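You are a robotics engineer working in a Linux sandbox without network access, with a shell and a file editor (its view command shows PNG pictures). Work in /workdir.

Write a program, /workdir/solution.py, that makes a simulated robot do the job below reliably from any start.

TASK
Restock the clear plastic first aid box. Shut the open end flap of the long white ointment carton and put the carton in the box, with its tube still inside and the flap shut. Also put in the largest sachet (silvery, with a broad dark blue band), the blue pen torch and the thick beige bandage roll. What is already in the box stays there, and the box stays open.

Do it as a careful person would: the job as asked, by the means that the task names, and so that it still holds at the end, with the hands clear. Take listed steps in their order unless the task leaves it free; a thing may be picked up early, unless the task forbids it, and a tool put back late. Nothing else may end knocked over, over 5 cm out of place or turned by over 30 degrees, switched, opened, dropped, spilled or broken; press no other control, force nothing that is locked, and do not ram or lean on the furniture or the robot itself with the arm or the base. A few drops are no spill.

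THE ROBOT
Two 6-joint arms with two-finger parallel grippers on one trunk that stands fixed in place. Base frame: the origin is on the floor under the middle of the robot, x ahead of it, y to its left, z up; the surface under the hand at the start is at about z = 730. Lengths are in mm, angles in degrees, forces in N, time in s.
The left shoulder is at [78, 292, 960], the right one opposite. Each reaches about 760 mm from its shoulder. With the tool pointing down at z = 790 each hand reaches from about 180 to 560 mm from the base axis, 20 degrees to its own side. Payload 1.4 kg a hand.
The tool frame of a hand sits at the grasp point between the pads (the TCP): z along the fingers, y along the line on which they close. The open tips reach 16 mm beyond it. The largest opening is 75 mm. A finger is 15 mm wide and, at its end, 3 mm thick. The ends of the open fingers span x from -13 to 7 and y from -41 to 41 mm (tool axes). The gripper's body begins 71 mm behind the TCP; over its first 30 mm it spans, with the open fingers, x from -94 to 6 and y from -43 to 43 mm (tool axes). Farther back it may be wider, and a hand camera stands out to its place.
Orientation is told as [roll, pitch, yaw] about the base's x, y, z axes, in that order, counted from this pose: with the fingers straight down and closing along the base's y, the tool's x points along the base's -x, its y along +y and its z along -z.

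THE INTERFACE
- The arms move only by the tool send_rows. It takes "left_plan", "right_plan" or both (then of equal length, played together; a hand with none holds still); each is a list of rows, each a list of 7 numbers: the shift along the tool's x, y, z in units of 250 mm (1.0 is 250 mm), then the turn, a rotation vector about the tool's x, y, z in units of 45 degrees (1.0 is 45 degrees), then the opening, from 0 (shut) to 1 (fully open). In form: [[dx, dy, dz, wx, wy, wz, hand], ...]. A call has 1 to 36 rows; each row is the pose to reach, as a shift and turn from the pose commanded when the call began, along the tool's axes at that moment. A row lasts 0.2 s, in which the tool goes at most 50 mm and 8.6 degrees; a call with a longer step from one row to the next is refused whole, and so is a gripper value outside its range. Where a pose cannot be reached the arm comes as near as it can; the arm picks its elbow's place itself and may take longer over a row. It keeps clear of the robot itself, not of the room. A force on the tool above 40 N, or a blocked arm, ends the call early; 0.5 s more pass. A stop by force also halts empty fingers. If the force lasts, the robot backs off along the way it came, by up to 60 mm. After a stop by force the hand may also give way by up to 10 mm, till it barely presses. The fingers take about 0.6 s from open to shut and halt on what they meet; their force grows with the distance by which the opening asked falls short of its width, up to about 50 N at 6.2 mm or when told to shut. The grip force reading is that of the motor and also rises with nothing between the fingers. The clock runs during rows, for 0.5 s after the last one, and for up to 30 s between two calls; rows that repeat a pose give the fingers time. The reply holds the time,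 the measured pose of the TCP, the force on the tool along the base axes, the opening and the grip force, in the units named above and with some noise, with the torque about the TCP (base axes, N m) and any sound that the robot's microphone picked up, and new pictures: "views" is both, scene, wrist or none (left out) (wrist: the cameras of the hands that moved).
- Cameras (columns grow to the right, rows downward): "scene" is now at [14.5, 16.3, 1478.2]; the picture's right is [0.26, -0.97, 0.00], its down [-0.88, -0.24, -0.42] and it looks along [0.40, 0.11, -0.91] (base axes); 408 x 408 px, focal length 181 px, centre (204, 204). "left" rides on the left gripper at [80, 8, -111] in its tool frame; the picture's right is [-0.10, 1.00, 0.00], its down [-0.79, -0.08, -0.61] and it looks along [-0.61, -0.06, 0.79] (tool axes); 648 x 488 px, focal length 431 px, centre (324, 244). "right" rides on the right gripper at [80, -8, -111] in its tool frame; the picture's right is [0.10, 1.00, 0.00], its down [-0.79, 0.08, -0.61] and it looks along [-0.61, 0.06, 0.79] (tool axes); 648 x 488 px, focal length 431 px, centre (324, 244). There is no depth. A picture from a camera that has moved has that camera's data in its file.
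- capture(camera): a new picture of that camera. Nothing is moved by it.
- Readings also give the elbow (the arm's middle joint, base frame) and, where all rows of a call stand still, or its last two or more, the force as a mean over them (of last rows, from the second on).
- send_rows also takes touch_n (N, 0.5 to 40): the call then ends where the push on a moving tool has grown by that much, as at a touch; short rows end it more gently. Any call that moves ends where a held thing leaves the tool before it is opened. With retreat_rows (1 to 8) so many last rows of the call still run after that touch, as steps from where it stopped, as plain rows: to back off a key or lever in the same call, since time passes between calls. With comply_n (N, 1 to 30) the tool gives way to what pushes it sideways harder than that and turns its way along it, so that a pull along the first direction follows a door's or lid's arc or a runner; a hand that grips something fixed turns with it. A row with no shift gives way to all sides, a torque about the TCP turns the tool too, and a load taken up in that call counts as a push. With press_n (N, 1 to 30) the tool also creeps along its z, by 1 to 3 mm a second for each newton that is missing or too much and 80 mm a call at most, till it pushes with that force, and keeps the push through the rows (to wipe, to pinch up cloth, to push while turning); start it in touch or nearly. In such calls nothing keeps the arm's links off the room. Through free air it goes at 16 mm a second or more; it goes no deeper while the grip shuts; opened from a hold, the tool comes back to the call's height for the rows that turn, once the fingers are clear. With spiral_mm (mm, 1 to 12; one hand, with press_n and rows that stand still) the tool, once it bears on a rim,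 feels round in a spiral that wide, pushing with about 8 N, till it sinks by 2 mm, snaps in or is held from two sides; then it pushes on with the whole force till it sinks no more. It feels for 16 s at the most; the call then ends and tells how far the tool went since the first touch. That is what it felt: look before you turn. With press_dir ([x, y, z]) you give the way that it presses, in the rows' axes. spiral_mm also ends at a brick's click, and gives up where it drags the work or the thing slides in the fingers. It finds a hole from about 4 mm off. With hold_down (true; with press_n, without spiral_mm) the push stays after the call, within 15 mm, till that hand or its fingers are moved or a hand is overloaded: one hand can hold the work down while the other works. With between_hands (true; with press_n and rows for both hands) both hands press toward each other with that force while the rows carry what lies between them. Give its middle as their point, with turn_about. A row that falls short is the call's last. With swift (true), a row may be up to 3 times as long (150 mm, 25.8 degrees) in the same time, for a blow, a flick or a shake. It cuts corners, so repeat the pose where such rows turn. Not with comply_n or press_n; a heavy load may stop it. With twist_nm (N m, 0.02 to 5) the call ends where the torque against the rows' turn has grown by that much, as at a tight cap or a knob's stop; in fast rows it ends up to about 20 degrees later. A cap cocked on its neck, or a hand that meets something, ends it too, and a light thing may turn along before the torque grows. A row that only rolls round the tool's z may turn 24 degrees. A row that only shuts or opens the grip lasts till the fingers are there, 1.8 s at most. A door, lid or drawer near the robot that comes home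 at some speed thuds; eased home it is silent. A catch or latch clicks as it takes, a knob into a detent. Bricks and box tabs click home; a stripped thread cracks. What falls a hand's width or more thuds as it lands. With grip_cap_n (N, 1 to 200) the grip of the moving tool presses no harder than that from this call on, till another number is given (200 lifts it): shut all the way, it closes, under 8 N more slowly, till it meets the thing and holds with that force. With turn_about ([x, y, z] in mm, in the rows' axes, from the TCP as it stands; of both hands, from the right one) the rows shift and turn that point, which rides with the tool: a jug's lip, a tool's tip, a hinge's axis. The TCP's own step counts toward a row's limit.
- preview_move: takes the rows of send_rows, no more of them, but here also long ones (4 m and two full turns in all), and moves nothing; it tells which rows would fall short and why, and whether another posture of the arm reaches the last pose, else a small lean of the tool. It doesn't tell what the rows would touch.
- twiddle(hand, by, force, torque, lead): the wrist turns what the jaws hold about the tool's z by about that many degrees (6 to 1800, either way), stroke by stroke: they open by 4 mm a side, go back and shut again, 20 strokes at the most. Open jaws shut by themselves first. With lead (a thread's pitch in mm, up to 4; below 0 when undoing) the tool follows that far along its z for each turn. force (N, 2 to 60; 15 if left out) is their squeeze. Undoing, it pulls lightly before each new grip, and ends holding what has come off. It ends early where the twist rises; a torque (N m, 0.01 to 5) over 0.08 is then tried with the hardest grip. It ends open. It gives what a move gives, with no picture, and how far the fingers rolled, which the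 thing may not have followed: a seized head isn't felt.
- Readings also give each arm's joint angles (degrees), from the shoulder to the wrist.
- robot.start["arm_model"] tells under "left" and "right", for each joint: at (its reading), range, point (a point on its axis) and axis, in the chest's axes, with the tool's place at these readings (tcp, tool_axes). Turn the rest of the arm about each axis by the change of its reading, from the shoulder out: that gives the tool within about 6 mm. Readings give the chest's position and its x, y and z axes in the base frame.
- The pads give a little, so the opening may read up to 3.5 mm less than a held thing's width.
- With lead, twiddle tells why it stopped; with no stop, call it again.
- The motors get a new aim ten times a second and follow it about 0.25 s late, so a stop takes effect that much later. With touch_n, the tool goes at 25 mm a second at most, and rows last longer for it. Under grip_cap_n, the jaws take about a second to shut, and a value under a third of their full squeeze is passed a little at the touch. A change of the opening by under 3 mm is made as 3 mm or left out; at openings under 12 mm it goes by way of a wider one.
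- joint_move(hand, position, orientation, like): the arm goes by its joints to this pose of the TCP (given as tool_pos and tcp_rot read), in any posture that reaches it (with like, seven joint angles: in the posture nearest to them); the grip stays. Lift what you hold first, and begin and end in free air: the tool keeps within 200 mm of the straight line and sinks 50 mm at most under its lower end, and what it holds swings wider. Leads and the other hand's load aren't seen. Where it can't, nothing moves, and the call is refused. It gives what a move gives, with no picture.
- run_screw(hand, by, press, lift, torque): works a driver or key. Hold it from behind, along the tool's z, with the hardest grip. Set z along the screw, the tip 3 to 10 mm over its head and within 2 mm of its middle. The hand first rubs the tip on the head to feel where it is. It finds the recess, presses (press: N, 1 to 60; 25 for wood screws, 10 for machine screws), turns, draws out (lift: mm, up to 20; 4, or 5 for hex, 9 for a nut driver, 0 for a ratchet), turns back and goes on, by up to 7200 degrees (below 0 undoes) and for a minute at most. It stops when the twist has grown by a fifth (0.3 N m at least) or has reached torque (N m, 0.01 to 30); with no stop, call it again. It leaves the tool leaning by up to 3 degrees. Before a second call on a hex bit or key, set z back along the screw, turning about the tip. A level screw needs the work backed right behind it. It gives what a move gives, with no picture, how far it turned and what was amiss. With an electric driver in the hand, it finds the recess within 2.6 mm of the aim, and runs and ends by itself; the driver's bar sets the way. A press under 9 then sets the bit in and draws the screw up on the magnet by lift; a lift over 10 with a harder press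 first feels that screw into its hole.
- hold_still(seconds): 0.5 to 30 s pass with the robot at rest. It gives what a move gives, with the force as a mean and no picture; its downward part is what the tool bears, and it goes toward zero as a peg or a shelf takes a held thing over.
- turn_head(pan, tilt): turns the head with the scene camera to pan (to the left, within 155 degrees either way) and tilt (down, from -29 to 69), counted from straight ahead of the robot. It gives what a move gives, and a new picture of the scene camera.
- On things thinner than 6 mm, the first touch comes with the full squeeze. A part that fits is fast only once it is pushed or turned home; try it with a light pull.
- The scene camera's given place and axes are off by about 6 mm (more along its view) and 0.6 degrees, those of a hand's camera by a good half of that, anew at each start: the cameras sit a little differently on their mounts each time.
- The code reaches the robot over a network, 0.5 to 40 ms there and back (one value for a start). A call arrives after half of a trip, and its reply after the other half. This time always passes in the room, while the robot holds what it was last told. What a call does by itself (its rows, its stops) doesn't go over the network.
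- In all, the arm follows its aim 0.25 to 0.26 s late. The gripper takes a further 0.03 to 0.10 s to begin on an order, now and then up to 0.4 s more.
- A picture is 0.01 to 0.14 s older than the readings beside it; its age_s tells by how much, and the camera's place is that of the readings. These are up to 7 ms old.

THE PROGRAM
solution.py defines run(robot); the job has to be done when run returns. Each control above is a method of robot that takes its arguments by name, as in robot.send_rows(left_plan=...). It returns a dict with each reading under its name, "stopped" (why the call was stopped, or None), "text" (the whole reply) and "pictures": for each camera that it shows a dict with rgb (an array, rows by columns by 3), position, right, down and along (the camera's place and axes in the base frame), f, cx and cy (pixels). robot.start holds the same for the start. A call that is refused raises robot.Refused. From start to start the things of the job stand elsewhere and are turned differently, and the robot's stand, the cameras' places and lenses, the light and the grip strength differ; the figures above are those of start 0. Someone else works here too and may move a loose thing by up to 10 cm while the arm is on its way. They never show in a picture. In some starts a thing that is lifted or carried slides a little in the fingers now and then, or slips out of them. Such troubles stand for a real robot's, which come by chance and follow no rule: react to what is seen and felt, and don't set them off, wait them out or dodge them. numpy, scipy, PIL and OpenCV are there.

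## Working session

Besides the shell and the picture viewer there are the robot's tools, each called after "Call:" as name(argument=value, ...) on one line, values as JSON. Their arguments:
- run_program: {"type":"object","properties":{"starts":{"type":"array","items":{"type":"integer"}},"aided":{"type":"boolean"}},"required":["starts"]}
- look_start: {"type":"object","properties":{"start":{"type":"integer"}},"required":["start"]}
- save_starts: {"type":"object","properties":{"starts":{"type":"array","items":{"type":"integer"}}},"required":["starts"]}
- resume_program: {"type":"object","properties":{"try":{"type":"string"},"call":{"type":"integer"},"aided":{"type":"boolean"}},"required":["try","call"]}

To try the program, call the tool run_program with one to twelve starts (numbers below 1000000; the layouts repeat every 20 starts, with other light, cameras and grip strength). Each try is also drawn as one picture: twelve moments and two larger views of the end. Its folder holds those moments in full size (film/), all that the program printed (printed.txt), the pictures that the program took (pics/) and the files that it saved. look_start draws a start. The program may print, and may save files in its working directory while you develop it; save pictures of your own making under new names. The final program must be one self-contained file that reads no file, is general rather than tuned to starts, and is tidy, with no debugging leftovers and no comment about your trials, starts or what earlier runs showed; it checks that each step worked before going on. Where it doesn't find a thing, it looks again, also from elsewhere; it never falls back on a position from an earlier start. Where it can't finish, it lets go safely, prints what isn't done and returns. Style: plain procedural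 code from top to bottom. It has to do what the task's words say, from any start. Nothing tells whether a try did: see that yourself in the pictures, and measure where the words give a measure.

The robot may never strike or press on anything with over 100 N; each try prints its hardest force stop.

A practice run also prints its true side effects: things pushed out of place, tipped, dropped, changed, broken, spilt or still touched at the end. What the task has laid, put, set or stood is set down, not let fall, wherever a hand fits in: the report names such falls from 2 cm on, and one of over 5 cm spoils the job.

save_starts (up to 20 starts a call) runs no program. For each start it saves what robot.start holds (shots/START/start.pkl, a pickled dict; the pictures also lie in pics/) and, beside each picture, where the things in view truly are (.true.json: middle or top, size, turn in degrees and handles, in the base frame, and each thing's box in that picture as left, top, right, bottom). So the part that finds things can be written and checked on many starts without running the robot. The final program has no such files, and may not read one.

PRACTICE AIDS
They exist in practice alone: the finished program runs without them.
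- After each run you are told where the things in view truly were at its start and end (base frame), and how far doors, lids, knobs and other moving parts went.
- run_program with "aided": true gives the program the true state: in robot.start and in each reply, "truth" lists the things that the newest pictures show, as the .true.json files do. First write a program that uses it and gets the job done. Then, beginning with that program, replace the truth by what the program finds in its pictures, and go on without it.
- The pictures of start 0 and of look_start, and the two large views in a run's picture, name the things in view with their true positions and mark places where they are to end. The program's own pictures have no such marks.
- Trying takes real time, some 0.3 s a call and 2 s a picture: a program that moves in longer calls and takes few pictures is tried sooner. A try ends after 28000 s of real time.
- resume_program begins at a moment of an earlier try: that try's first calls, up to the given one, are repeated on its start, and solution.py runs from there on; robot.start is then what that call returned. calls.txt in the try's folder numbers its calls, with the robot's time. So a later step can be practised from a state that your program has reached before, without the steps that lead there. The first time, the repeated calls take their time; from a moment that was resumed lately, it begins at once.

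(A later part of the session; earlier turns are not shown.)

Call:
run_program(starts=[500,501,502,503,507,509,511,512,513,515,517,518])

```text
start 500: the program ran to its end; ended at 402 s after 248 calls; force stops 0; side effects: none; picture: runs/026_start500/film.png
truly, at the start (base frame, mm): carton flap middle [283.0, 47.0, 758.0], turned to 100.0 degrees (shut 0.0, open 150.0); ointment carton middle [334.0, 96.0, 742.0], turned -136.0 degrees; first aid box middle [492.0, 18.0, 770.0], turned -44.0 degrees; rehydration salts sachet middle [469.0, 187.0, 732.0]; pen torch middle [257.0, -93.0, 738.0], turned -53.0 degrees; crepe bandage middle [409.0, -129.0, 750.0]; torch key middle [271.0, -112.0, 748.0], slid to -0.0 (shut 0.0, open 2.0); surgical tape roll middle [402.0, -6.0, 757.0], turned 45.0 degrees; blister pack middle [198.0, -226.0, 732.0], turned -45.0 degrees; bottle cap middle [432.0, -15.0, 750.0], turned 46.0 degrees; antiseptic bottle middle [460.0, -43.0, 750.0], turned 46.0 degrees; gauze bandage middle [467.0, 51.0, 751.0]; gauze swab middle [480.0, 18.0, 757.0], its own corners [[437.0, -2.0, 769.0], [500.0, -26.0, 751.0], [525.0, 37.0, 750.0], [463.0, 62.0, 771.0]], 100% lying open; clear plastic bag middle [502.0, 35.0, 761.0]; first aid lid middle [492.0, 18.0, 736.0], turned 136.0 degrees; cotton wool roll middle [547.0, 71.0, 753.0]
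truly, at the end (base frame, mm): ointment carton middle [482.0, 25.0, 761.0], turned 34.0 degrees; first aid box middle [493.0, 17.0, 770.0], turned -44.0 degrees; rehydration salts sachet middle [533.0, -2.0, 751.0]; pen torch middle [486.0, 34.0, 780.0], turned -133.0 degrees; crepe bandage middle [476.0, -57.0, 784.0]; Thursday lid middle [199.0, -438.0, 754.0], turned to -0.0 degrees (shut 0.0, open 125.0); Wednesday lid middle [180.0, -420.0, 754.0], turned to -0.0 degrees (shut 0.0, open 125.0); Friday lid middle [218.0, -455.0, 754.0], turned to -0.0 degrees (shut 0.0, open 125.0); Saturday lid middle [237.0, -473.0, 754.0], turned to -0.0 degrees (shut 0.0, open 125.0); Sunday lid middle [256.0, -491.0, 754.0], turned to -0.0 degrees (shut 0.0, open 125.0); pill box middle [199.0, -437.0, 741.0], turned -43.0 degrees; steel gallipot middle [180.0, -569.0, 748.0], turned -45.0 degrees; capsule dish middle [64.0, -495.0, 740.0], turned -45.0 degrees; blister pack middle [198.0, -226.0, 732.0], turned -45.0 degrees; medicine cup middle [-4.0, -583.0, 751.0], turned -45.0 degrees; inspection card middle [-57.0, -417.0, 730.0], its own corners [[-124.0, -410.0, 730.0], [-42.0, -484.0, 730.0], [11.0, -424.0, 730.0], [-71.0, -351.0, 730.0]], 100% lying open
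truly, parts that move: carton flap turns from 0 (shut) to 150 (open) degrees: 100 at the start, 0 to 100 on the way, 0.1 at the end; torch key slides from 0 (shut) to 2 (open) mm: -0 at the start, -0 to -0 on the way, -0 at the end; Thursday lid turns from 0 (shut) to 125 (open) degrees: -0 at the start, -0 to -0 on the way, -0 at the end; Friday lid turns from 0 (shut) to 125 (open) degrees: -0 at the start, -0 to -0 on the way, -0 at the end; Saturday lid turns from 0 (shut) to 125 (open) degrees: -0 at the start, -0 to -0 on the way, -0 at the end; Sunday lid turns from 0 (shut) to 125 (open) degrees: -0 at the start, -0 to -0 on the way, -0 at the end; Wednesday lid turns from 0 (shut) to 125 (open) degrees: -0 at the start, -0 to -0 on the way, -0 at the end; Tuesday lid turns from 0 (shut) to 125 (open) degrees: -0 at the start, -0 to -0 on the way, -0 at the end
seek box 239

start 501: the program ran to its end; ended at 412 s after 247 calls; force stops 0; side effects: none; picture: runs/026_start501/film.png
truly, at the start (base frame, mm): carton flap middle [267.0, 183.0, 758.0], turned to 100.0 degrees (shut 0.0, open 150.0); ointment carton middle [268.0, 254.0, 742.0], turned -91.0 degrees; first aid box middle [436.0, 311.0, 770.0], turned 1.0 degrees; rehydration salts sachet middle [300.0, 414.0, 732.0]; pen torch middle [271.0, -16.0, 738.0], turned -18.0 degrees; crepe bandage middle [480.0, 148.0, 750.0]; torch key middle [294.0, -24.0, 748.0], slid to -0.0 (shut 0.0, open 2.0); gauze bandage middle [394.0, 317.0, 751.0]; clear plastic bag middle [430.0, 329.0, 761.0]; surgical tape roll middle [389.0, 230.0, 757.0], turned 90.0 degrees; gauze swab middle [427.0, 302.0, 757.0], its own corners [[410.0, 257.0, 769.0], [472.0, 285.0, 751.0],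 [445.0, 347.0, 750.0], [383.0, 321.0, 771.0]], 100% lying open; blister pack middle [400.0, -70.0, 732.0], turned 0.0 degrees; bottle cap middle [416.0, 245.0, 750.0], turned 91.0 degrees; cotton wool roll middle [437.0, 388.0, 753.0]; first aid lid middle [436.0, 310.0, 736.0], turned -179.0 degrees; antiseptic bottle middle [455.0, 245.0, 750.0], turned 91.0 degrees
truly, at the end (base frame, mm): carton flap middle [440.0, 374.0, 757.0], turned to -0.0 degrees (shut 0.0, open 150.0); ointment carton middle [424.0, 316.0, 758.0], turned 75.0 degrees; first aid box middle [435.0, 311.0, 770.0], turned 1.0 degrees; rehydration salts sachet middle [476.0, 324.0, 747.0]; pen torch middle [387.0, 319.0, 774.0], turned -98.0 degrees; crepe bandage middle [461.0, 311.0, 769.0]; hand gel pump bottle pump middle [262.0, -525.0, 928.0], slid to -0.0 (shut 0.0, open 13.0); lid middle [355.0, -490.0, 859.0], turned 80.0 degrees; hand gel pump bottle middle [260.0, -515.0, 818.0], turned 100.0 degrees; rubber stamp middle [250.0, -425.0, 769.0], turned 80.0 degrees; medicine bottle middle [355.0, -490.0, 798.0], turned 80.0 degrees; torch key middle [383.0, 296.0, 784.0], slid to -0.0 (shut 0.0, open 2.0); water bottle middle [260.0, -620.0, 836.0], turned 100.0 degrees; inspection card middle [355.0, -385.0, 730.0], its own corners [[302.0, -428.0, 730.0], [412.0, -422.0, 730.0], [408.0, -342.0, 730.0], [298.0, -348.0, 730.0]], 100% lying open; gauze bandage middle [390.0, 320.0, 750.0]; surgical tape roll middle [393.0, 229.0, 756.0], turned 88.0 degrees
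truly, parts that move: carton flap turns from 0 (shut) to 150 (open) degrees: 100 at the start, 0 to 100 on the way, -0 at the end; torch key slides from 0 (shut) to 2 (open) mm: -0 at the start, -0 to -0 on the way, -0 at the end; tweezer arm turns from 0 (shut) to 2 (open) degrees: -0 at the start, -0 to -0 on the way, -0 at the end; Monday lid turns from 0 (shut) to 125 (open) degrees: -0 at the start, -0 to -0 on the way, -0 at the end; Tuesday lid turns from 0 (shut) to 125 (open) degrees: -0 at the start, -0 to -0 on the way, -0 at the end; Wednesday lid turns from 0 (shut) to 125 (open) degrees: -0 at the start, -0 to -0 on the way, -0 at the end; Thursday lid turns from 0 (shut) to 125 (open) degrees: -0 at the start, -0 to -0 on the way, -0 at the end; hand gel pump bottle pump slides from 0 (shut) to 13 (open) mm: -0 at the start, -0 to -0 on the way, -0 at the end
Looking again, since a hand was stopped: stopped in row 6 (left hand): the arm was blocked; the commanded pose is now the measured one 195
Looking again, since a hand was stopped: stopped in row 6 (left hand): the arm was blocked (hand on something outside); the commanded pose is now the measured one 196
Looking again, since a hand was stopped: stopped in row 6 (left hand): the arm was blocked (hand on something outside); the commanded pose is now the measured one 197
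Looking again, since a hand was stopped: stopped in row 6 (left hand): the arm was blocked (hand on something outside); the commanded pose is now the measured one 198
Looking again, since a hand was stopped: stopped in row 6 (left hand): the arm was blocked (hand on something outside); the commanded pose is now the measured one 199
Looking again, since a hand was stopped: stopped in row 6 (left hand): the arm was blocked (hand on something outside); the commanded pose is now the measured one 200
Looking again, since a hand was stopped: stopped in row 6 (left hand): the arm was blocked (hand on something outside); the commanded pose is now the measured one 201
Looking again, since a hand was stopped: stopped in row 6 (left hand): the arm was blocked (hand on something outside); the commanded pose is now the measured one 202
Looking again, since a hand was stopped: stopped in row 6 (left hand): the arm was blocked (hand on something outside); the commanded pose is now the measured one 203
Looking again, since a hand was stopped: stopped in row 6 (left hand): the arm was blocked (hand on something outside); the commanded pose is now the measured one 204
Looking again, since a hand was stopped: stopped in row 6 (left hand): the arm was blocked (hand on something outside); the commanded pose is now the measured one 205
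Looking again, since a hand was stopped: stopped in row 6 (left hand): the arm was blocked (hand on something outside); the commanded pose is now the measured one 206
Looking again, since a hand was stopped: stopped in row 6 (left hand): the arm was blocked (hand on something outside); the commanded pose is now the measured one 207
Looking again, since a hand was stopped: stopped in row 6 (left hand): the arm was blocked (hand on something outside); the commanded pose is now the measured one 208
Not done: the torch was not seen to arrive in the box. 247

start 502: the program ran to its end; ended at 360 s after 233 calls; force stops 0; side effects: none; picture: runs/026_start502/film.png
truly, at the start (base frame, mm): carton flap middle [217.0, 233.0, 758.0], turned to 100.0 degrees (shut 0.0, open 150.0); ointment carton middle [218.0, 304.0, 742.0], turned -91.0 degrees; first aid box middle [386.0, 361.0, 770.0], turned 1.0 degrees; rehydration salts sachet middle [250.0, 464.0, 732.0]; pen torch middle [214.0, 31.0, 738.0], turned -87.0 degrees; crepe bandage middle [430.0, 198.0, 750.0]; vitamin capsule middle [434.0, -318.0, 740.0], turned 5.0 degrees; vitamin capsule middle [437.0, -293.0, 740.0], turned -14.0 degrees; capsule dish middle [445.0, -305.0, 740.0], turned 0.0 degrees; vitamin capsule middle [458.0, -309.0, 740.0], turned 62.0 degrees; tweezer arm middle [357.0, -241.0, 735.0], turned to -0.0 degrees (shut 0.0, open 2.0); lid middle [305.0, -440.0, 859.0], turned 80.0 degrees; tweezers middle [350.0, -240.0, 732.0], turned 84.0 degrees; inspection card middle [305.0, -335.0, 730.0], its own corners [[252.0, -378.0, 730.0], [362.0, -372.0, 730.0], [358.0, -292.0, 730.0], [248.0, -298.0, 730.0]], 100% lying open; Monday lid middle [422.0, -172.0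, 754.0], turned to -0.0 degrees (shut 0.0, open 125.0); medicine cup middle [460.0, -415.0, 751.0], turned 0.0 degrees
truly, at the end (base frame, mm): carton flap middle [365.0, 307.0, 762.0], turned to -0.0 degrees (shut 0.0, open 150.0); ointment carton middle [372.0, 367.0, 758.0], turned -97.0 degrees; first aid box middle [384.0, 358.0, 770.0], turned 3.0 degrees; rehydration salts sachet middle [418.0, 379.0, 743.0]; pen torch middle [348.0, 369.0, 771.0], turned -94.0 degrees; crepe bandage middle [417.0, 368.0, 765.0]; hand gel pump bottle pump middle [212.0, -475.0, 928.0], slid to -0.0 (shut 0.0, open 13.0); lid middle [305.0, -440.0, 859.0], turned 80.0 degrees; hand gel pump bottle middle [210.0, -465.0, 818.0], turned 100.0 degrees; medicine bottle middle [305.0, -440.0, 798.0], turned 80.0 degrees; rubber stamp middle [200.0, -375.0, 769.0], turned 80.0 degrees; water bottle middle [210.0, -570.0, 836.0], turned 100.0 degrees; torch key middle [351.0, 346.0, 781.0], slid to -0.0 (shut 0.0, open 2.0); gauze bandage middle [333.0, 362.0, 751.0]; surgical tape roll middle [341.0, 276.0, 756.0], turned 91.0 degrees; tumbler middle [300.0, -550.0, 776.0], turned 0.0 degrees
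truly, parts that move: carton flap turns from 0 (shut) to 150 (open) degrees: 100 at the start, 0 to 100 on the way, -0 at the end; tweezer arm turns from 0 (shut) to 2 (open) degrees: -0 at the start, -0 to -0 on the way, -0 at the end; Monday lid turns from 0 (shut) to 125 (open) degrees: -0 at the start, -0 to -0 on the way, -0 at the end; torch key slides from 0 (shut) to 2 (open) mm: -0 at the start, -0 to -0 on the way, -0 at the end; Tuesday lid turns from 0 (shut) to 125 (open) degrees: -0 at the start, -0 to -0 on the way, -0 at the end; Wednesday lid turns from 0 (shut) to 125 (open) degrees: -0 at the start, -0 to -0 on the way, -0 at the end; Thursday lid turns from 0 (shut) to 125 (open) degrees: -0 at the start, -0 to -0 on the way, -0 at the end; hand gel pump bottle pump slides from 0 (shut) to 13 (open) mm: -0 at the start, -0 to -0 on the way, -0 at the end

start 503: the program ran to its end; ended at 544 s after 351 calls; force stops 0; side effects: none; picture: runs/026_start503/film.png
truly, at the start (base frame, mm): carton flap middle [354.0, -24.0, 758.0], turned to 100.0 degrees (shut 0.0, open 150.0); ointment carton middle [405.0, 25.0, 742.0], turned -136.0 degrees; first aid box middle [563.0, -53.0, 770.0], turned -44.0 degrees; rehydration salts sachet middle [540.0, 116.0, 732.0]; pen torch middle [211.0, -190.0, 738.0], turned 18.0 degrees; crepe bandage middle [480.0, -199.0, 750.0]; blister pack middle [269.0, -297.0, 732.0], turned -45.0 degrees; torch key middle [234.0, -182.0, 748.0], slid to -0.0 (shut 0.0, open 2.0); Monday lid middle [212.0, -455.0, 754.0], turned to -0.0 degrees (shut 0.0, open 125.0); Tuesday lid middle [231.0, -473.0, 754.0], turned to -0.0 degrees (shut 0.0, open 125.0); Wednesday lid middle [250.0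, -491.0, 754.0], turned to -0.0 degrees (shut 0.0, open 125.0); Thursday lid middle [269.0, -508.0, 754.0], turned to -0.0 degrees (shut 0.0, open 125.0); Friday lid middle [288.0, -526.0, 754.0], turned to -0.0 degrees (shut 0.0, open 125.0); pill box middle [270.0, -508.0, 741.0], turned -43.0 degrees; Saturday lid middle [307.0, -544.0, 754.0], turned to -0.0 degrees (shut 0.0, open 125.0); surgical tape roll middle [473.0, -77.0, 757.0], turned 45.0 degrees
truly, at the end (base frame, mm): carton flap middle [509.0, -70.0, 751.0], turned to -0.0 degrees (shut 0.0, open 150.0); ointment carton middle [561.0, -42.0, 751.0], turned -152.0 degrees; first aid box middle [561.0, -51.0, 770.0], turned -43.0 degrees; rehydration salts sachet middle [603.0, -71.0, 746.0]; pen torch middle [544.0, -22.0, 766.0], turned -145.0 degrees; crepe bandage middle [585.0, -73.0, 768.0]; Monday lid middle [212.0, -455.0, 754.0], turned to -0.0 degrees (shut 0.0, open 125.0); Tuesday lid middle [231.0, -473.0, 754.0], turned to -0.0 degrees (shut 0.0, open 125.0); Wednesday lid middle [250.0, -491.0, 754.0], turned to -0.0 degrees (shut 0.0, open 125.0); Thursday lid middle [269.0, -508.0, 754.0], turned to -0.0 degrees (shut 0.0, open 125.0); Friday lid middle [288.0, -526.0, 754.0], turned to -0.0 degrees (shut 0.0, open 125.0); pill box middle [270.0, -508.0, 741.0], turned -43.0 degrees; Saturday lid middle [307.0, -544.0, 754.0], turned to -0.0 degrees (shut 0.0, open 125.0); blister pack middle [269.0, -297.0, 732.0], turned -45.0 degrees; Sunday lid middle [326.0, -562.0, 754.0], turned to -0.0 degrees (shut 0.0, open 125.0); capsule dish middle [134.0, -566.0, 740.0], turned -45.0 degrees
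truly, parts that move: carton flap turns from 0 (shut) to 150 (open) degrees: 100 at the start, 0 to 100 on the way, -0 at the end; torch key slides from 0 (shut) to 2 (open) mm: -0 at the start, -0 to -0 on the way, -0 at the end; Monday lid turns from 0 (shut) to 125 (open) degrees: -0 at the start, -0 to -0 on the way, -0 at the end; Tuesday lid turns from 0 (shut) to 125 (open) degrees: -0 at the start, -0 to -0 on the way, -0 at the end; Wednesday lid turns from 0 (shut) to 125 (open) degrees: -0 at the start, -0 to -0 on the way, -0 at the end; Thursday lid turns from 0 (shut) to 125 (open) degrees: -0 at the start, -0 to -0 on the way, -0 at the end; Friday lid turns from 0 (shut) to 125 (open) degrees: -0 at the start, -0 to -0 on the way, -0 at the end; Saturday lid turns from 0 (shut) to 125 (open) degrees: -0 at the start, -0 to -0 on the way, -0 at the end
Looking again, since the torch is no longer where it was 192
Looking again, since the torch is no longer where it was 218
Looking again, since a pose is out of reach 244
changed (np.int64(4), np.int64(0)) 269

start 507: the program ran to its end; ended at 401 s after 255 calls; force stops 0; side effects: none; picture: runs/026_start507/film.png
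truly, at the start (base frame, mm): carton flap middle [283.0, 47.0, 758.0], turned to 100.0 degrees (shut 0.0, open 150.0); ointment carton middle [334.0, 96.0, 742.0], turned -136.0 degrees; first aid box middle [492.0, 18.0, 770.0], turned -44.0 degrees; rehydration salts sachet middle [469.0, 187.0, 732.0]; pen torch middle [292.0, -89.0, 738.0], turned -161.0 degrees; crepe bandage middle [409.0, -128.0, 750.0]; torch key middle [270.0, -96.0, 748.0], slid to -0.0 (shut 0.0, open 2.0); surgical tape roll middle [403.0, -6.0, 757.0], turned 45.0 degrees; blister pack middle [198.0, -226.0, 732.0], turned -45.0 degrees; bottle cap middle [432.0, -15.0, 750.0], turned 46.0 degrees; antiseptic bottle middle [460.0, -42.0, 750.0], turned 46.0 degrees; gauze bandage middle [467.0, 52.0, 751.0]; gauze swab middle [480.0, 18.0, 757.0], its own corners [[437.0, -2.0, 769.0], [500.0, -26.0, 751.0], [525.0, 37.0, 750.0], [463.0, 62.0, 771.0]], 100% lying open; clear plastic bag middle [502.0, 35.0, 761.0]; first aid lid middle [492.0, 18.0, 736.0], turned 136.0 degrees; gauze swab middle [551.0, -146.0, 732.0], its own corners [[503.0, -159.0, 734.0], [564.0, -194.0, 731.0], [598.0, -133.0, 732.0], [537.0, -98.0, 732.0]], 100% lying open
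truly, at the end (base frame, mm): carton flap middle [542.0, 61.0, 756.0], turned to -0.0 degrees (shut 0.0, open 150.0); ointment carton middle [491.0, 29.0, 758.0], turned 31.0 degrees; first aid box middle [492.0, 18.0, 770.0], turned -43.0 degrees; rehydration salts sachet middle [535.0, 6.0, 746.0]; pen torch middle [477.0, 47.0, 766.0], turned -144.0 degrees; crepe bandage middle [513.0, -6.0, 772.0]; Thursday lid middle [199.0, -438.0, 754.0], turned to -0.0 degrees (shut 0.0, open 125.0); Wednesday lid middle [180.0, -420.0, 754.0], turned to -0.0 degrees (shut 0.0, open 125.0); Friday lid middle [218.0, -455.0, 754.0], turned to -0.0 degrees (shut 0.0, open 125.0); Saturday lid middle [237.0, -473.0, 754.0], turned to -0.0 degrees (shut 0.0, open 125.0); Sunday lid middle [256.0, -491.0, 754.0], turned to -0.0 degrees (shut 0.0, open 125.0); pill box middle [200.0, -437.0, 741.0], turned -43.0 degrees; steel gallipot middle [181.0, -569.0, 748.0], turned -45.0 degrees; capsule dish middle [64.0, -495.0, 740.0], turned -45.0 degrees; blister pack middle [198.0, -226.0, 732.0], turned -45.0 degrees; medicine cup middle [-3.0, -583.0, 751.0], turned -45.0 degrees
truly, parts that move: carton flap turns from 0 (shut) to 150 (open) degrees: 100 at the start, -0 to 100 on the way, -0 at the end; torch key slides from 0 (shut) to 2 (open) mm: -0 at the start, -0 to -0 on the way, -0 at the end; Thursday lid turns from 0 (shut) to 125 (open) degrees: -0 at the start, -0 to -0 on the way, -0 at the end; Friday lid turns from 0 (shut) to 125 (open) degrees: -0 at the start, -0 to -0 on the way, -0 at the end; Saturday lid turns from 0 (shut) to 125 (open) degrees: -0 at the start, -0 to -0 on the way, -0 at the end; Sunday lid turns from 0 (shut) to 125 (open) degrees: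 -0 at the start, -0 to -0 on the way, -0 at the end; Wednesday lid turns from 0 (shut) to 125 (open) degrees: -0 at the start, -0 to -0 on the way, -0 at the end; Tuesday lid turns from 0 (shut) to 125 (open) degrees: -0 at the start, -0 to -0 on the way, -0 at the end

start 509: the program ran to its end; ended at 422 s after 270 calls; force stops 0; side effects: none; picture: runs/026_start509/film.png
truly, at the start (base frame, mm): carton flap middle [318.0, 12.0, 758.0], turned to 100.0 degrees (shut 0.0, open 150.0); ointment carton middle [369.0, 60.0, 742.0], turned -136.0 degrees; first aid box middle [528.0, -17.0, 770.0], turned -44.0 degrees; rehydration salts sachet middle [505.0, 152.0, 732.0]; pen torch middle [235.0, -114.0, 738.0], turned -90.0 degrees; crepe bandage middle [445.0, -164.0, 750.0]; torch key middle [235.0, -137.0, 748.0], slid to -0.0 (shut 0.0, open 2.0); blister pack middle [233.0, -262.0, 732.0], turned -45.0 degrees; surgical tape roll middle [438.0, -41.0, 757.0], turned 45.0 degrees; bottle cap middle [467.0, -50.0, 750.0], turned 46.0 degrees; antiseptic bottle middle [495.0, -78.0, 750.0], turned 46.0 degrees; gauze bandage middle [503.0, 16.0, 751.0]; gauze swab middle [515.0, -17.0, 757.0], its own corners [[472.0, -38.0, 769.0], [535.0, -61.0, 751.0], [560.0, 2.0, 750.0], [498.0, 27.0, 771.0]], 100% lying open; clear plastic bag middle [537.0, -1.0, 761.0]; first aid lid middle [528.0, -18.0, 736.0], turned 136.0 degrees; Tuesday lid middle [196.0, -438.0, 754.0], turned to -0.0 degrees (shut 0.0, open 125.0)
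truly, at the end (base frame, mm): ointment carton middle [527.0, -9.0, 758.0], turned 34.0 degrees; first aid box middle [529.0, -19.0, 770.0], turned -44.0 degrees; rehydration salts sachet middle [565.0, -25.0, 742.0]; pen torch middle [512.0, 5.0, 766.0], turned -143.0 degrees; crepe bandage middle [560.0, -51.0, 761.0]; Tuesday lid middle [196.0, -438.0, 754.0], turned to -0.0 degrees (shut 0.0, open 125.0); Monday lid middle [177.0, -420.0, 754.0], turned to -0.0 degrees (shut 0.0, open 125.0); Wednesday lid middle [215.0, -455.0, 754.0], turned to -0.0 degrees (shut 0.0, open 125.0); Thursday lid middle [234.0, -473.0, 754.0], turned to -0.0 degrees (shut 0.0, open 125.0); Friday lid middle [253.0, -491.0, 754.0], turned to -0.0 degrees (shut 0.0, open 125.0); pill box middle [235.0, -472.0, 741.0], turned -43.0 degrees; Saturday lid middle [272.0, -508.0, 754.0], turned to -0.0 degrees (shut 0.0, open 125.0); Sunday lid middle [291.0, -526.0, 754.0], turned to -0.0 degrees (shut 0.0, open 125.0); blister pack middle [233.0, -262.0, 732.0], turned -45.0 degrees; capsule dish middle [99.0, -530.0, 740.0], turned -45.0 degrees; steel gallipot middle [216.0, -605.0, 748.0], turned -45.0 degrees
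truly, parts that move: carton flap turns from 0 (shut) to 150 (open) degrees: 100 at the start, 0 to 100 on the way, -0 at the end; torch key slides from 0 (shut) to 2 (open) mm: -0 at the start, -0 to -0 on the way, -0 at the end; Tuesday lid turns from 0 (shut) to 125 (open) degrees: -0 at the start, -0 to -0 on the way, -0 at the end; Wednesday lid turns from 0 (shut) to 125 (open) degrees: -0 at the start, -0 to -0 on the way, -0 at the end; Thursday lid turns from 0 (shut) to 125 (open) degrees: -0 at the start, -0 to -0 on the way, -0 at the end; Friday lid turns from 0 (shut) to 125 (open) degrees: -0 at the start, -0 to -0 on the way, -0 at the end; Saturday lid turns from 0 (shut) to 125 (open) degrees: -0 at the start, -0 to -0 on the way, -0 at the end; Sunday lid turns from 0 (shut) to 125 (open) degrees: -0 at the start, -0 to -0 on the way, -0 at the end
Looking again, since a hand was stopped: stopped in row 9 (right hand): the held thing left the tool; the commanded pose is now the measured one 187
changed (np.int64(0), np.int64(0)) 191

start 511: the program ran to its end; ended at 386 s after 241 calls; force stops 0; side effects: none; picture: runs/026_start511/film.png
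truly, at the start (base frame, mm): carton flap middle [318.0, 12.0, 758.0], turned to 100.0 degrees (shut 0.0, open 150.0); ointment carton middle [369.0, 61.0, 742.0], turned -136.0 degrees; first aid box middle [528.0, -17.0, 770.0], turned -44.0 degrees; rehydration salts sachet middle [504.0, 152.0, 732.0]; pen torch middle [268.0, -148.0, 738.0], turned -109.0 degrees; crepe bandage middle [445.0, -164.0, 750.0]; torch key middle [261.0, -171.0, 748.0], slid to -0.0 (shut 0.0, open 2.0); surgical tape roll middle [438.0, -41.0, 757.0], turned 45.0 degrees; blister pack middle [233.0, -262.0, 732.0], turned -45.0 degrees; bottle cap middle [467.0, -50.0, 750.0], turned 46.0 degrees; antiseptic bottle middle [495.0, -78.0, 750.0], turned 46.0 degrees; gauze swab middle [515.0, -17.0, 757.0], its own corners [[472.0, -37.0, 769.0], [535.0, -61.0, 751.0], [560.0, 2.0, 750.0], [498.0, 27.0, 771.0]], 100% lying open; gauze bandage middle [503.0, 16.0, 751.0]; clear plastic bag middle [537.0, -1.0, 761.0]; first aid lid middle [528.0, -17.0, 736.0], turned 136.0 degrees; Tuesday lid middle [196.0, -437.0, 754.0], turned to -0.0 degrees (shut 0.0, open 125.0)
truly, at the end (base frame, mm): ointment carton middle [523.0, -2.0, 757.0], turned 38.0 degrees; first aid box middle [525.0, -14.0, 770.0], turned -43.0 degrees; rehydration salts sachet middle [569.0, -19.0, 749.0]; pen torch middle [506.0, 13.0, 766.0], turned -140.0 degrees; crepe bandage middle [555.0, -47.0, 763.0]; Tuesday lid middle [196.0, -437.0, 754.0], turned to -0.0 degrees (shut 0.0, open 125.0); Monday lid middle [177.0, -420.0, 754.0], turned to -0.0 degrees (shut 0.0, open 125.0); Wednesday lid middle [215.0, -455.0, 754.0], turned to -0.0 degrees (shut 0.0, open 125.0); Thursday lid middle [234.0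, -473.0, 754.0], turned to -0.0 degrees (shut 0.0, open 125.0); Friday lid middle [253.0, -491.0, 754.0], turned to -0.0 degrees (shut 0.0, open 125.0); pill box middle [235.0, -472.0, 741.0], turned -43.0 degrees; Saturday lid middle [272.0, -508.0, 754.0], turned to -0.0 degrees (shut 0.0, open 125.0); Sunday lid middle [291.0, -526.0, 754.0], turned to -0.0 degrees (shut 0.0, open 125.0); blister pack middle [233.0, -262.0, 732.0], turned -45.0 degrees; steel gallipot middle [216.0, -604.0, 748.0], turned -45.0 degrees; medicine bottle middle [-95.0, -527.0, 798.0], turned 35.0 degrees
truly, parts that move: carton flap turns from 0 (shut) to 150 (open) degrees: 100 at the start, 0 to 100 on the way, -0 at the end; torch key slides from 0 (shut) to 2 (open) mm: -0 at the start, -0 to -0 on the way, -0 at the end; Tuesday lid turns from 0 (shut) to 125 (open) degrees: -0 at the start, -0 to -0 on the way, -0 at the end; Wednesday lid turns from 0 (shut) to 125 (open) degrees: -0 at the start, -0 to -0 on the way, -0 at the end; Thursday lid turns from 0 (shut) to 125 (open) degrees: -0 at the start, -0 to -0 on the way, -0 at the end; Friday lid turns from 0 (shut) to 125 (open) degrees: -0 at the start, -0 to -0 on the way, -0 at the end; Saturday lid turns from 0 (shut) to 125 (open) degrees: -0 at the start, -0 to -0 on the way, -0 at the end; Sunday lid turns from 0 (shut) to 125 (open) degrees: -0 at the start, -0 to -0 on the way, -0 at the end

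start 512: the program ran to its end; ended at 394 s after 255 calls; force stops 0; side effects: none; picture: runs/026_start512/film.png
truly, at the start (base frame, mm): carton flap middle [367.0, 83.0, 758.0], turned to 100.0 degrees (shut 0.0, open 150.0); ointment carton middle [368.0, 154.0, 742.0], turned -91.0 degrees; first aid box middle [536.0, 211.0, 770.0], turned 1.0 degrees; rehydration salts sachet middle [400.0, 314.0, 732.0]; pen torch middle [367.0, -190.0, 738.0], turned -70.0 degrees; crepe bandage middle [580.0, 48.0, 750.0]; gauze bandage middle [494.0, 217.0, 751.0]; torch key middle [374.0, -213.0, 748.0], slid to -0.0 (shut 0.0, open 2.0); surgical tape roll middle [489.0, 130.0, 757.0], turned 90.0 degrees; clear plastic bag middle [530.0, 229.0, 761.0]; gauze swab middle [527.0, 202.0, 757.0], its own corners [[510.0, 157.0, 769.0], [572.0, 185.0, 751.0], [545.0, 247.0, 750.0], [483.0, 221.0, 771.0]], 100% lying open; bottle cap middle [516.0, 145.0, 750.0], turned 91.0 degrees; cotton wool roll middle [537.0, 288.0, 753.0]; first aid lid middle [536.0, 210.0, 736.0], turned -179.0 degrees; antiseptic bottle middle [555.0, 145.0, 750.0], turned 91.0 degrees; blister pack middle [500.0, -170.0, 732.0], turned 0.0 degrees
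truly, at the end (base frame, mm): ointment carton middle [522.0, 215.0, 750.0], turned 79.0 degrees; first aid box middle [535.0, 211.0, 770.0], turned 1.0 degrees; rehydration salts sachet middle [567.0, 224.0, 742.0]; pen torch middle [504.0, 224.0, 771.0], turned -87.0 degrees; crepe bandage middle [573.0, 211.0, 761.0]; hand gel pump bottle pump middle [362.0, -625.0, 928.0], slid to -0.0 (shut 0.0, open 13.0); rubber stamp middle [350.0, -525.0, 769.0], turned 80.0 degrees; hand gel pump bottle middle [360.0, -615.0, 818.0], turned 100.0 degrees; contents list middle [385.0, -345.0, 731.0], its own corners [[338.0, -422.0, 730.0], [443.0, -415.0, 730.0], [432.0, -268.0, 730.0], [328.0, -275.0, 731.0]], 100% lying open; lid middle [455.0, -590.0, 859.0], turned 80.0 degrees; inspection card middle [455.0, -485.0, 730.0], its own corners [[402.0, -528.0, 730.0], [512.0, -522.0, 730.0], [508.0, -442.0, 730.0], [398.0, -448.0, 730.0]], 100% lying open; medicine bottle middle [455.0, -590.0, 798.0], turned 80.0 degrees; gauze bandage middle [484.0, 218.0, 751.0]; torch key middle [505.0, 200.0, 781.0], slid to -0.0 (shut 0.0, open 2.0); water bottle middle [360.0, -720.0, 836.0], turned 100.0 degrees; tweezer arm middle [507.0, -391.0, 735.0], turned to -0.0 degrees (shut 0.0, open 2.0)
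truly, parts that move: carton flap turns from 0 (shut) to 150 (open) degrees: 100 at the start, 0 to 100 on the way, -0 at the end; torch key slides from 0 (shut) to 2 (open) mm: -0 at the start, -0 to -0 on the way, -0 at the end; tweezer arm turns from 0 (shut) to 2 (open) degrees: -0 at the start, -0 to -0 on the way, -0 at the end; Monday lid turns from 0 (shut) to 125 (open) degrees: -0 at the start, -0 to -0 on the way, -0 at the end; Tuesday lid turns from 0 (shut) to 125 (open) degrees: -0 at the start, -0 to -0 on the way, -0 at the end; Wednesday lid turns from 0 (shut) to 125 (open) degrees: -0 at the start, -0 to -0 on the way, -0 at the end; Thursday lid turns from 0 (shut) to 125 (open) degrees: -0 at the start, -0 to -0 on the way, -0 at the end; hand gel pump bottle pump slides from 0 (shut) to 13 (open) mm: -0 at the start, -0 to -0 on the way, -0 at the end

start 513: the program ran to its end; ended at 439 s after 282 calls; force stops 0; side effects: none; picture: runs/026_start513/film.png
truly, at the start (base frame, mm): carton flap middle [318.0, 12.0, 758.0], turned to 100.0 degrees (shut 0.0, open 150.0); ointment carton middle [369.0, 60.0, 742.0], turned -136.0 degrees; first aid box middle [528.0, -17.0, 770.0], turned -44.0 degrees; rehydration salts sachet middle [505.0, 152.0, 732.0]; pen torch middle [209.0, -66.0, 738.0], turned 83.0 degrees; crepe bandage middle [445.0, -164.0, 750.0]; torch key middle [212.0, -43.0, 748.0], slid to -0.0 (shut 0.0, open 2.0); surgical tape roll middle [438.0, -41.0, 757.0], turned 45.0 degrees; gauze bandage middle [503.0, 16.0, 751.0]; blister pack middle [233.0, -262.0, 732.0], turned -45.0 degrees; bottle cap middle [467.0, -50.0, 750.0], turned 46.0 degrees; gauze swab middle [515.0, -17.0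, 757.0], its own corners [[472.0, -38.0, 769.0], [535.0, -61.0, 751.0], [560.0, 2.0, 750.0], [498.0, 27.0, 771.0]], 100% lying open; clear plastic bag middle [537.0, -1.0, 761.0]; first aid lid middle [528.0, -18.0, 736.0], turned 136.0 degrees; antiseptic bottle middle [495.0, -78.0, 750.0], turned 46.0 degrees; cotton wool roll middle [583.0, 36.0, 753.0]
truly, at the end (base frame, mm): carton flap middle [474.0, -38.0, 754.0], turned to -0.0 degrees (shut 0.0, open 150.0); ointment carton middle [527.0, -10.0, 755.0], turned -153.0 degrees; first aid box middle [527.0, -16.0, 770.0], turned -44.0 degrees; rehydration salts sachet middle [560.0, -26.0, 740.0]; pen torch middle [512.0, 13.0, 767.0], turned 37.0 degrees; crepe bandage middle [558.0, -47.0, 759.0]; Tuesday lid middle [196.0, -438.0, 754.0], turned to -0.0 degrees (shut 0.0, open 125.0); Monday lid middle [177.0, -420.0, 754.0], turned to -0.0 degrees (shut 0.0, open 125.0); Wednesday lid middle [215.0, -455.0, 754.0], turned to -0.0 degrees (shut 0.0, open 125.0); Thursday lid middle [234.0, -473.0, 754.0], turned to -0.0 degrees (shut 0.0, open 125.0); Friday lid middle [253.0, -491.0, 754.0], turned to -0.0 degrees (shut 0.0, open 125.0); pill box middle [235.0, -472.0, 741.0], turned -43.0 degrees; Saturday lid middle [272.0, -508.0, 754.0], turned to -0.0 degrees (shut 0.0, open 125.0); Sunday lid middle [291.0, -526.0, 754.0], turned to -0.0 degrees (shut 0.0, open 125.0); blister pack middle [233.0, -262.0, 732.0], turned -45.0 degrees; capsule dish middle [99.0, -530.0, 740.0], turned -45.0 degrees
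truly, parts that move: carton flap turns from 0 (shut) to 150 (open) degrees: 100 at the start, -0 to 100 on the way, -0 at the end; torch key slides from 0 (shut) to 2 (open) mm: -0 at the start, -0 to -0 on the way, -0 at the end; Tuesday lid turns from 0 (shut) to 125 (open) degrees: -0 at the start, -0 to -0 on the way, -0 at the end; Wednesday lid turns from 0 (shut) to 125 (open) degrees: -0 at the start, -0 to -0 on the way, -0 at the end; Thursday lid turns from 0 (shut) to 125 (open) degrees: -0 at the start, -0 to -0 on the way, -0 at the end; Friday lid turns from 0 (shut) to 125 (open) degrees: -0 at the start, -0 to -0 on the way, -0 at the end; Saturday lid turns from 0 (shut) to 125 (open) degrees: -0 at the start, -0 to -0 on the way, -0 at the end; Sunday lid turns from 0 (shut) to 125 (open) degrees: -0 at the start, -0 to -0 on the way, -0 at the end
Looking again, since a hand was stopped: stopped in row 12 (right hand): the held thing left the tool; the commanded pose is now the measured one 107
changed (np.int64(0), np.int64(0)) 110
Looking again, since a hand was stopped: stopped in row 12 (right hand): the held thing left the tool; the commanded pose is now the measured one 205
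changed (np.int64(22), np.int64(0)) 208

start 515: the program ran to its end; ended at 390 s after 250 calls; force stops 0; side effects: none; picture: runs/026_start515/film.png
truly, at the start (base frame, mm): carton flap middle [283.0, -24.0, 758.0], turned to 100.0 degrees (shut 0.0, open 150.0); ointment carton middle [334.0, 25.0, 742.0], turned -136.0 degrees; first aid box middle [492.0, -53.0, 770.0], turned -44.0 degrees; rehydration salts sachet middle [469.0, 116.0, 732.0]; pen torch middle [233.0, -119.0, 738.0], turned -1.0 degrees; crepe bandage middle [409.0, -199.0, 750.0]; surgical tape roll middle [402.0, -77.0, 757.0], turned 45.0 degrees; bottle cap middle [432.0, -86.0, 750.0], turned 46.0 degrees; antiseptic bottle middle [460.0, -113.0, 750.0], turned 46.0 degrees; blister pack middle [198.0, -297.0, 732.0], turned -45.0 degrees; gauze swab middle [480.0, -53.0, 757.0], its own corners [[437.0, -73.0, 769.0], [500.0, -97.0, 751.0], [525.0, -34.0, 750.0], [463.0, -9.0, 771.0]], 100% lying open; gauze bandage middle [467.0, -19.0, 751.0]; clear plastic bag middle [502.0, -36.0, 761.0]; gauze swab middle [551.0, -217.0, 732.0], its own corners [[503.0, -230.0, 734.0], [564.0, -265.0, 731.0], [598.0, -204.0, 732.0], [537.0, -169.0, 732.0]], 100% lying open; first aid lid middle [492.0, -53.0, 736.0], turned 136.0 degrees; plaster strip middle [559.0, -174.0, 731.0], its own corners [[481.0, -190.0, 731.0], [542.0, -251.0, 731.0], [636.0, -158.0, 731.0], [575.0, -97.0, 730.0]], 100% lying open
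truly, at the end (base frame, mm): carton flap middle [437.0, -71.0, 753.0], turned to -0.0 degrees (shut 0.0, open 150.0); ointment carton middle [487.0, -39.0, 751.0], turned -147.0 degrees; first aid box middle [492.0, -51.0, 770.0], turned -44.0 degrees; rehydration salts sachet middle [529.0, -68.0, 745.0]; pen torch middle [487.0, -48.0, 771.0], turned -78.0 degrees; crepe bandage middle [545.0, -40.0, 780.0]; Wednesday lid middle [180.0, -491.0, 754.0], turned to -0.0 degrees (shut 0.0, open 125.0); Thursday lid middle [199.0, -508.0, 754.0], turned to -0.0 degrees (shut 0.0, open 125.0); Friday lid middle [218.0, -526.0, 754.0], turned to -0.0 degrees (shut 0.0, open 125.0); pill box middle [199.0, -508.0, 741.0], turned -43.0 degrees; Saturday lid middle [237.0, -544.0, 754.0], turned to -0.0 degrees (shut 0.0, open 125.0); blister pack middle [198.0, -297.0, 732.0], turned -45.0 degrees; Sunday lid middle [256.0, -562.0, 754.0], turned to -0.0 degrees (shut 0.0, open 125.0); capsule dish middle [64.0, -566.0, 740.0], turned -45.0 degrees; steel gallipot middle [180.0, -640.0, 748.0], turned -45.0 degrees; inspection card middle [-57.0, -488.0, 730.0], its own corners [[-124.0, -481.0, 730.0], [-42.0, -554.0, 730.0], [11.0, -495.0, 730.0], [-71.0, -421.0, 730.0]], 100% lying open
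truly, parts that move: carton flap turns from 0 (shut) to 150 (open) degrees: 100 at the start, 0 to 100 on the way, -0 at the end; torch key slides from 0 (shut) to 2 (open) mm: -0 at the start, -0 to -0 on the way, -0 at the end; Tuesday lid turns from 0 (shut) to 125 (open) degrees: -0 at the start, -0 to -0 on the way, -0 at the end; Monday lid turns from 0 (shut) to 125 (open) degrees: -0 at the start, -0 to -0 on the way, -0 at the end; Wednesday lid turns from 0 (shut) to 125 (open) degrees: -0 at the start, -0 to -0 on the way, -0 at the end; Thursday lid turns from 0 (shut) to 125 (open) degrees: -0 at the start, -0 to -0 on the way, -0 at the end; Friday lid turns from 0 (shut) to 125 (open) degrees: -0 at the start, -0 to -0 on the way, -0 at the end; Saturday lid turns from 0 (shut) to 125 (open) degrees: -0 at the start, -0 to -0 on the way, -0 at the end

start 517: the program ran to its end; ended at 451 s after 284 calls; force stops 0; side effects: none; picture: runs/026_start517/film.png
truly, at the start (base frame, mm): carton flap middle [354.0, -24.0, 758.0], turned to 100.0 degrees (shut 0.0, open 150.0); ointment carton middle [405.0, 25.0, 742.0], turned -136.0 degrees; first aid box middle [563.0, -53.0, 770.0], turned -44.0 degrees; rehydration salts sachet middle [540.0, 116.0, 732.0]; pen torch middle [219.0, -120.0, 738.0], turned -5.0 degrees; crepe bandage middle [480.0, -199.0, 750.0]; blister pack middle [269.0, -297.0, 732.0], turned -45.0 degrees; Monday lid middle [212.0, -455.0, 754.0], turned to -0.0 degrees (shut 0.0, open 125.0); Tuesday lid middle [231.0, -473.0, 754.0], turned to -0.0 degrees (shut 0.0, open 125.0); torch key middle [242.0, -122.0, 748.0], slid to -0.0 (shut 0.0, open 2.0); Wednesday lid middle [250.0, -491.0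, 754.0], turned to -0.0 degrees (shut 0.0, open 125.0); Thursday lid middle [269.0, -508.0, 754.0], turned to -0.0 degrees (shut 0.0, open 125.0); Friday lid middle [288.0, -526.0, 754.0], turned to -0.0 degrees (shut 0.0, open 125.0); pill box middle [270.0, -508.0, 741.0], turned -43.0 degrees; Saturday lid middle [307.0, -544.0, 754.0], turned to -0.0 degrees (shut 0.0, open 125.0); surgical tape roll middle [473.0, -77.0, 757.0], turned 45.0 degrees
truly, at the end (base frame, mm): ointment carton middle [566.0, -45.0, 750.0], turned -158.0 degrees; first aid box middle [560.0, -50.0, 770.0], turned -44.0 degrees; pen torch middle [583.0, -70.0, 772.0], turned 43.0 degrees; crepe bandage middle [567.0, -15.0, 779.0]; Monday lid middle [212.0, -455.0, 754.0], turned to -0.0 degrees (shut 0.0, open 125.0); Tuesday lid middle [231.0, -473.0, 754.0], turned to -0.0 degrees (shut 0.0, open 125.0); Wednesday lid middle [250.0, -491.0, 754.0], turned to -0.0 degrees (shut 0.0, open 125.0); blister pack middle [166.0, -392.0, 732.0], turned -31.0 degrees; Thursday lid middle [269.0, -508.0, 754.0], turned to -0.0 degrees (shut 0.0, open 125.0); Friday lid middle [288.0, -526.0, 754.0], turned to -0.0 degrees (shut 0.0, open 125.0); pill box middle [270.0, -508.0, 741.0], turned -43.0 degrees; blister pack middle [269.0, -297.0, 732.0], turned -45.0 degrees; Saturday lid middle [307.0, -544.0, 754.0], turned to -0.0 degrees (shut 0.0, open 125.0); capsule dish middle [134.0, -566.0, 740.0], turned -45.0 degrees; Sunday lid middle [326.0, -562.0, 754.0], turned to -0.0 degrees (shut 0.0, open 125.0); inspection card middle [14.0, -488.0, 730.0], its own corners [[-53.0, -481.0, 730.0], [28.0, -554.0, 730.0], [82.0, -495.0, 730.0], [0.0, -421.0, 730.0]], 100% lying open
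truly, parts that move: carton flap turns from 0 (shut) to 150 (open) degrees: 100 at the start, 0 to 100 on the way, 0 at the end; Monday lid turns from 0 (shut) to 125 (open) degrees: -0 at the start, -0 to -0 on the way, -0 at the end; Tuesday lid turns from 0 (shut) to 125 (open) degrees: -0 at the start, -0 to -0 on the way, -0 at the end; torch key slides from 0 (shut) to 2 (open) mm: -0 at the start, -0 to -0 on the way, -0 at the end; Wednesday lid turns from 0 (shut) to 125 (open) degrees: -0 at the start, -0 to -0 on the way, -0 at the end; Thursday lid turns from 0 (shut) to 125 (open) degrees: -0 at the start, -0 to -0 on the way, -0 at the end; Friday lid turns from 0 (shut) to 125 (open) degrees: -0 at the start, -0 to -0 on the way, -0 at the end; Saturday lid turns from 0 (shut) to 125 (open) degrees: -0 at the start, -0 to -0 on the way, -0 at the end
Looking again, since a hand was stopped: stopped in row 7 (left hand): the held thing left the tool; the commanded pose is now the measured one 193
changed (np.int64(10), np.int64(0)) 198

start 518: the program ran to its end; ended at 396 s after 250 calls; force stops 0; side effects: none; picture: runs/026_start518/film.png
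truly, at the start (base frame, mm): carton flap middle [367.0, 83.0, 758.0], turned to 100.0 degrees (shut 0.0, open 150.0); ointment carton middle [368.0, 154.0, 742.0], turned -91.0 degrees; first aid box middle [536.0, 211.0, 770.0], turned 1.0 degrees; rehydration salts sachet middle [400.0, 314.0, 732.0]; pen torch middle [321.0, -148.0, 738.0], turned -77.0 degrees; crepe bandage middle [580.0, 48.0, 750.0]; torch key middle [327.0, -171.0, 748.0], slid to -0.0 (shut 0.0, open 2.0); gauze bandage middle [494.0, 217.0, 751.0]; surgical tape roll middle [489.0, 130.0, 757.0], turned 90.0 degrees; clear plastic bag middle [530.0, 229.0, 761.0]; gauze swab middle [527.0, 202.0, 757.0], its own corners [[510.0, 157.0, 769.0], [572.0, 185.0, 751.0], [545.0, 247.0, 750.0], [483.0, 221.0, 771.0]], 100% lying open; bottle cap middle [516.0, 145.0, 750.0], turned 91.0 degrees; cotton wool roll middle [537.0, 288.0, 753.0]; first aid lid middle [536.0, 210.0, 736.0], turned -179.0 degrees; antiseptic bottle middle [555.0, 145.0, 750.0], turned 91.0 degrees; blister pack middle [500.0, -170.0, 732.0], turned 0.0 degrees
truly, at the end (base frame, mm): carton flap middle [537.0, 277.0, 750.0], turned to -0.0 degrees (shut 0.0, open 150.0); ointment carton middle [523.0, 219.0, 751.0], turned 77.0 degrees; first aid box middle [532.0, 211.0, 770.0], turned 2.0 degrees; rehydration salts sachet middle [415.0, 308.0, 732.0]; pen torch middle [492.0, 229.0, 772.0], turned 92.0 degrees; crepe bandage middle [577.0, 207.0, 757.0]; rubber stamp middle [350.0, -525.0, 769.0], turned 80.0 degrees; hand gel pump bottle middle [360.0, -615.0, 818.0], turned 100.0 degrees; contents list middle [385.0, -345.0, 731.0], its own corners [[338.0, -422.0, 730.0], [443.0, -415.0, 730.0], [432.0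, -268.0, 730.0], [328.0, -275.0, 731.0]], 100% lying open; lid middle [455.0, -590.0, 859.0], turned 80.0 degrees; torch key middle [492.0, 253.0, 782.0], slid to -0.0 (shut 0.0, open 2.0); inspection card middle [455.0, -485.0, 730.0], its own corners [[402.0, -528.0, 730.0], [512.0, -522.0, 730.0], [508.0, -442.0, 730.0], [398.0, -448.0, 730.0]], 100% lying open; medicine bottle middle [455.0, -590.0, 798.0], turned 80.0 degrees; gauze bandage middle [481.0, 217.0, 751.0]; water bottle middle [360.0, -720.0, 836.0], turned 100.0 degrees; tweezer arm middle [507.0, -391.0, 735.0], turned to -0.0 degrees (shut 0.0, open 2.0)
truly, parts that move: carton flap turns from 0 (shut) to 150 (open) degrees: 100 at the start, 0 to 100 on the way, -0 at the end; torch key slides from 0 (shut) to 2 (open) mm: -0 at the start, -0 to -0 on the way, -0 at the end; Monday lid turns from 0 (shut) to 125 (open) degrees: -0 at the start, -0 to -0 on the way, -0 at the end; Tuesday lid turns from 0 (shut) to 125 (open) degrees: -0 at the start, -0 to -0 on the way, -0 at the end; tweezer arm turns from 0 (shut) to 2 (open) degrees: -0 at the start, -0 to -0 on the way, -0 at the end; Wednesday lid turns from 0 (shut) to 125 (open) degrees: -0 at the start, -0 to -0 on the way, -0 at the end; Thursday lid turns from 0 (shut) to 125 (open) degrees: -0 at the start, -0 to -0 on the way, -0 at the end
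changed (np.int64(646), np.int64(3)) 161
```

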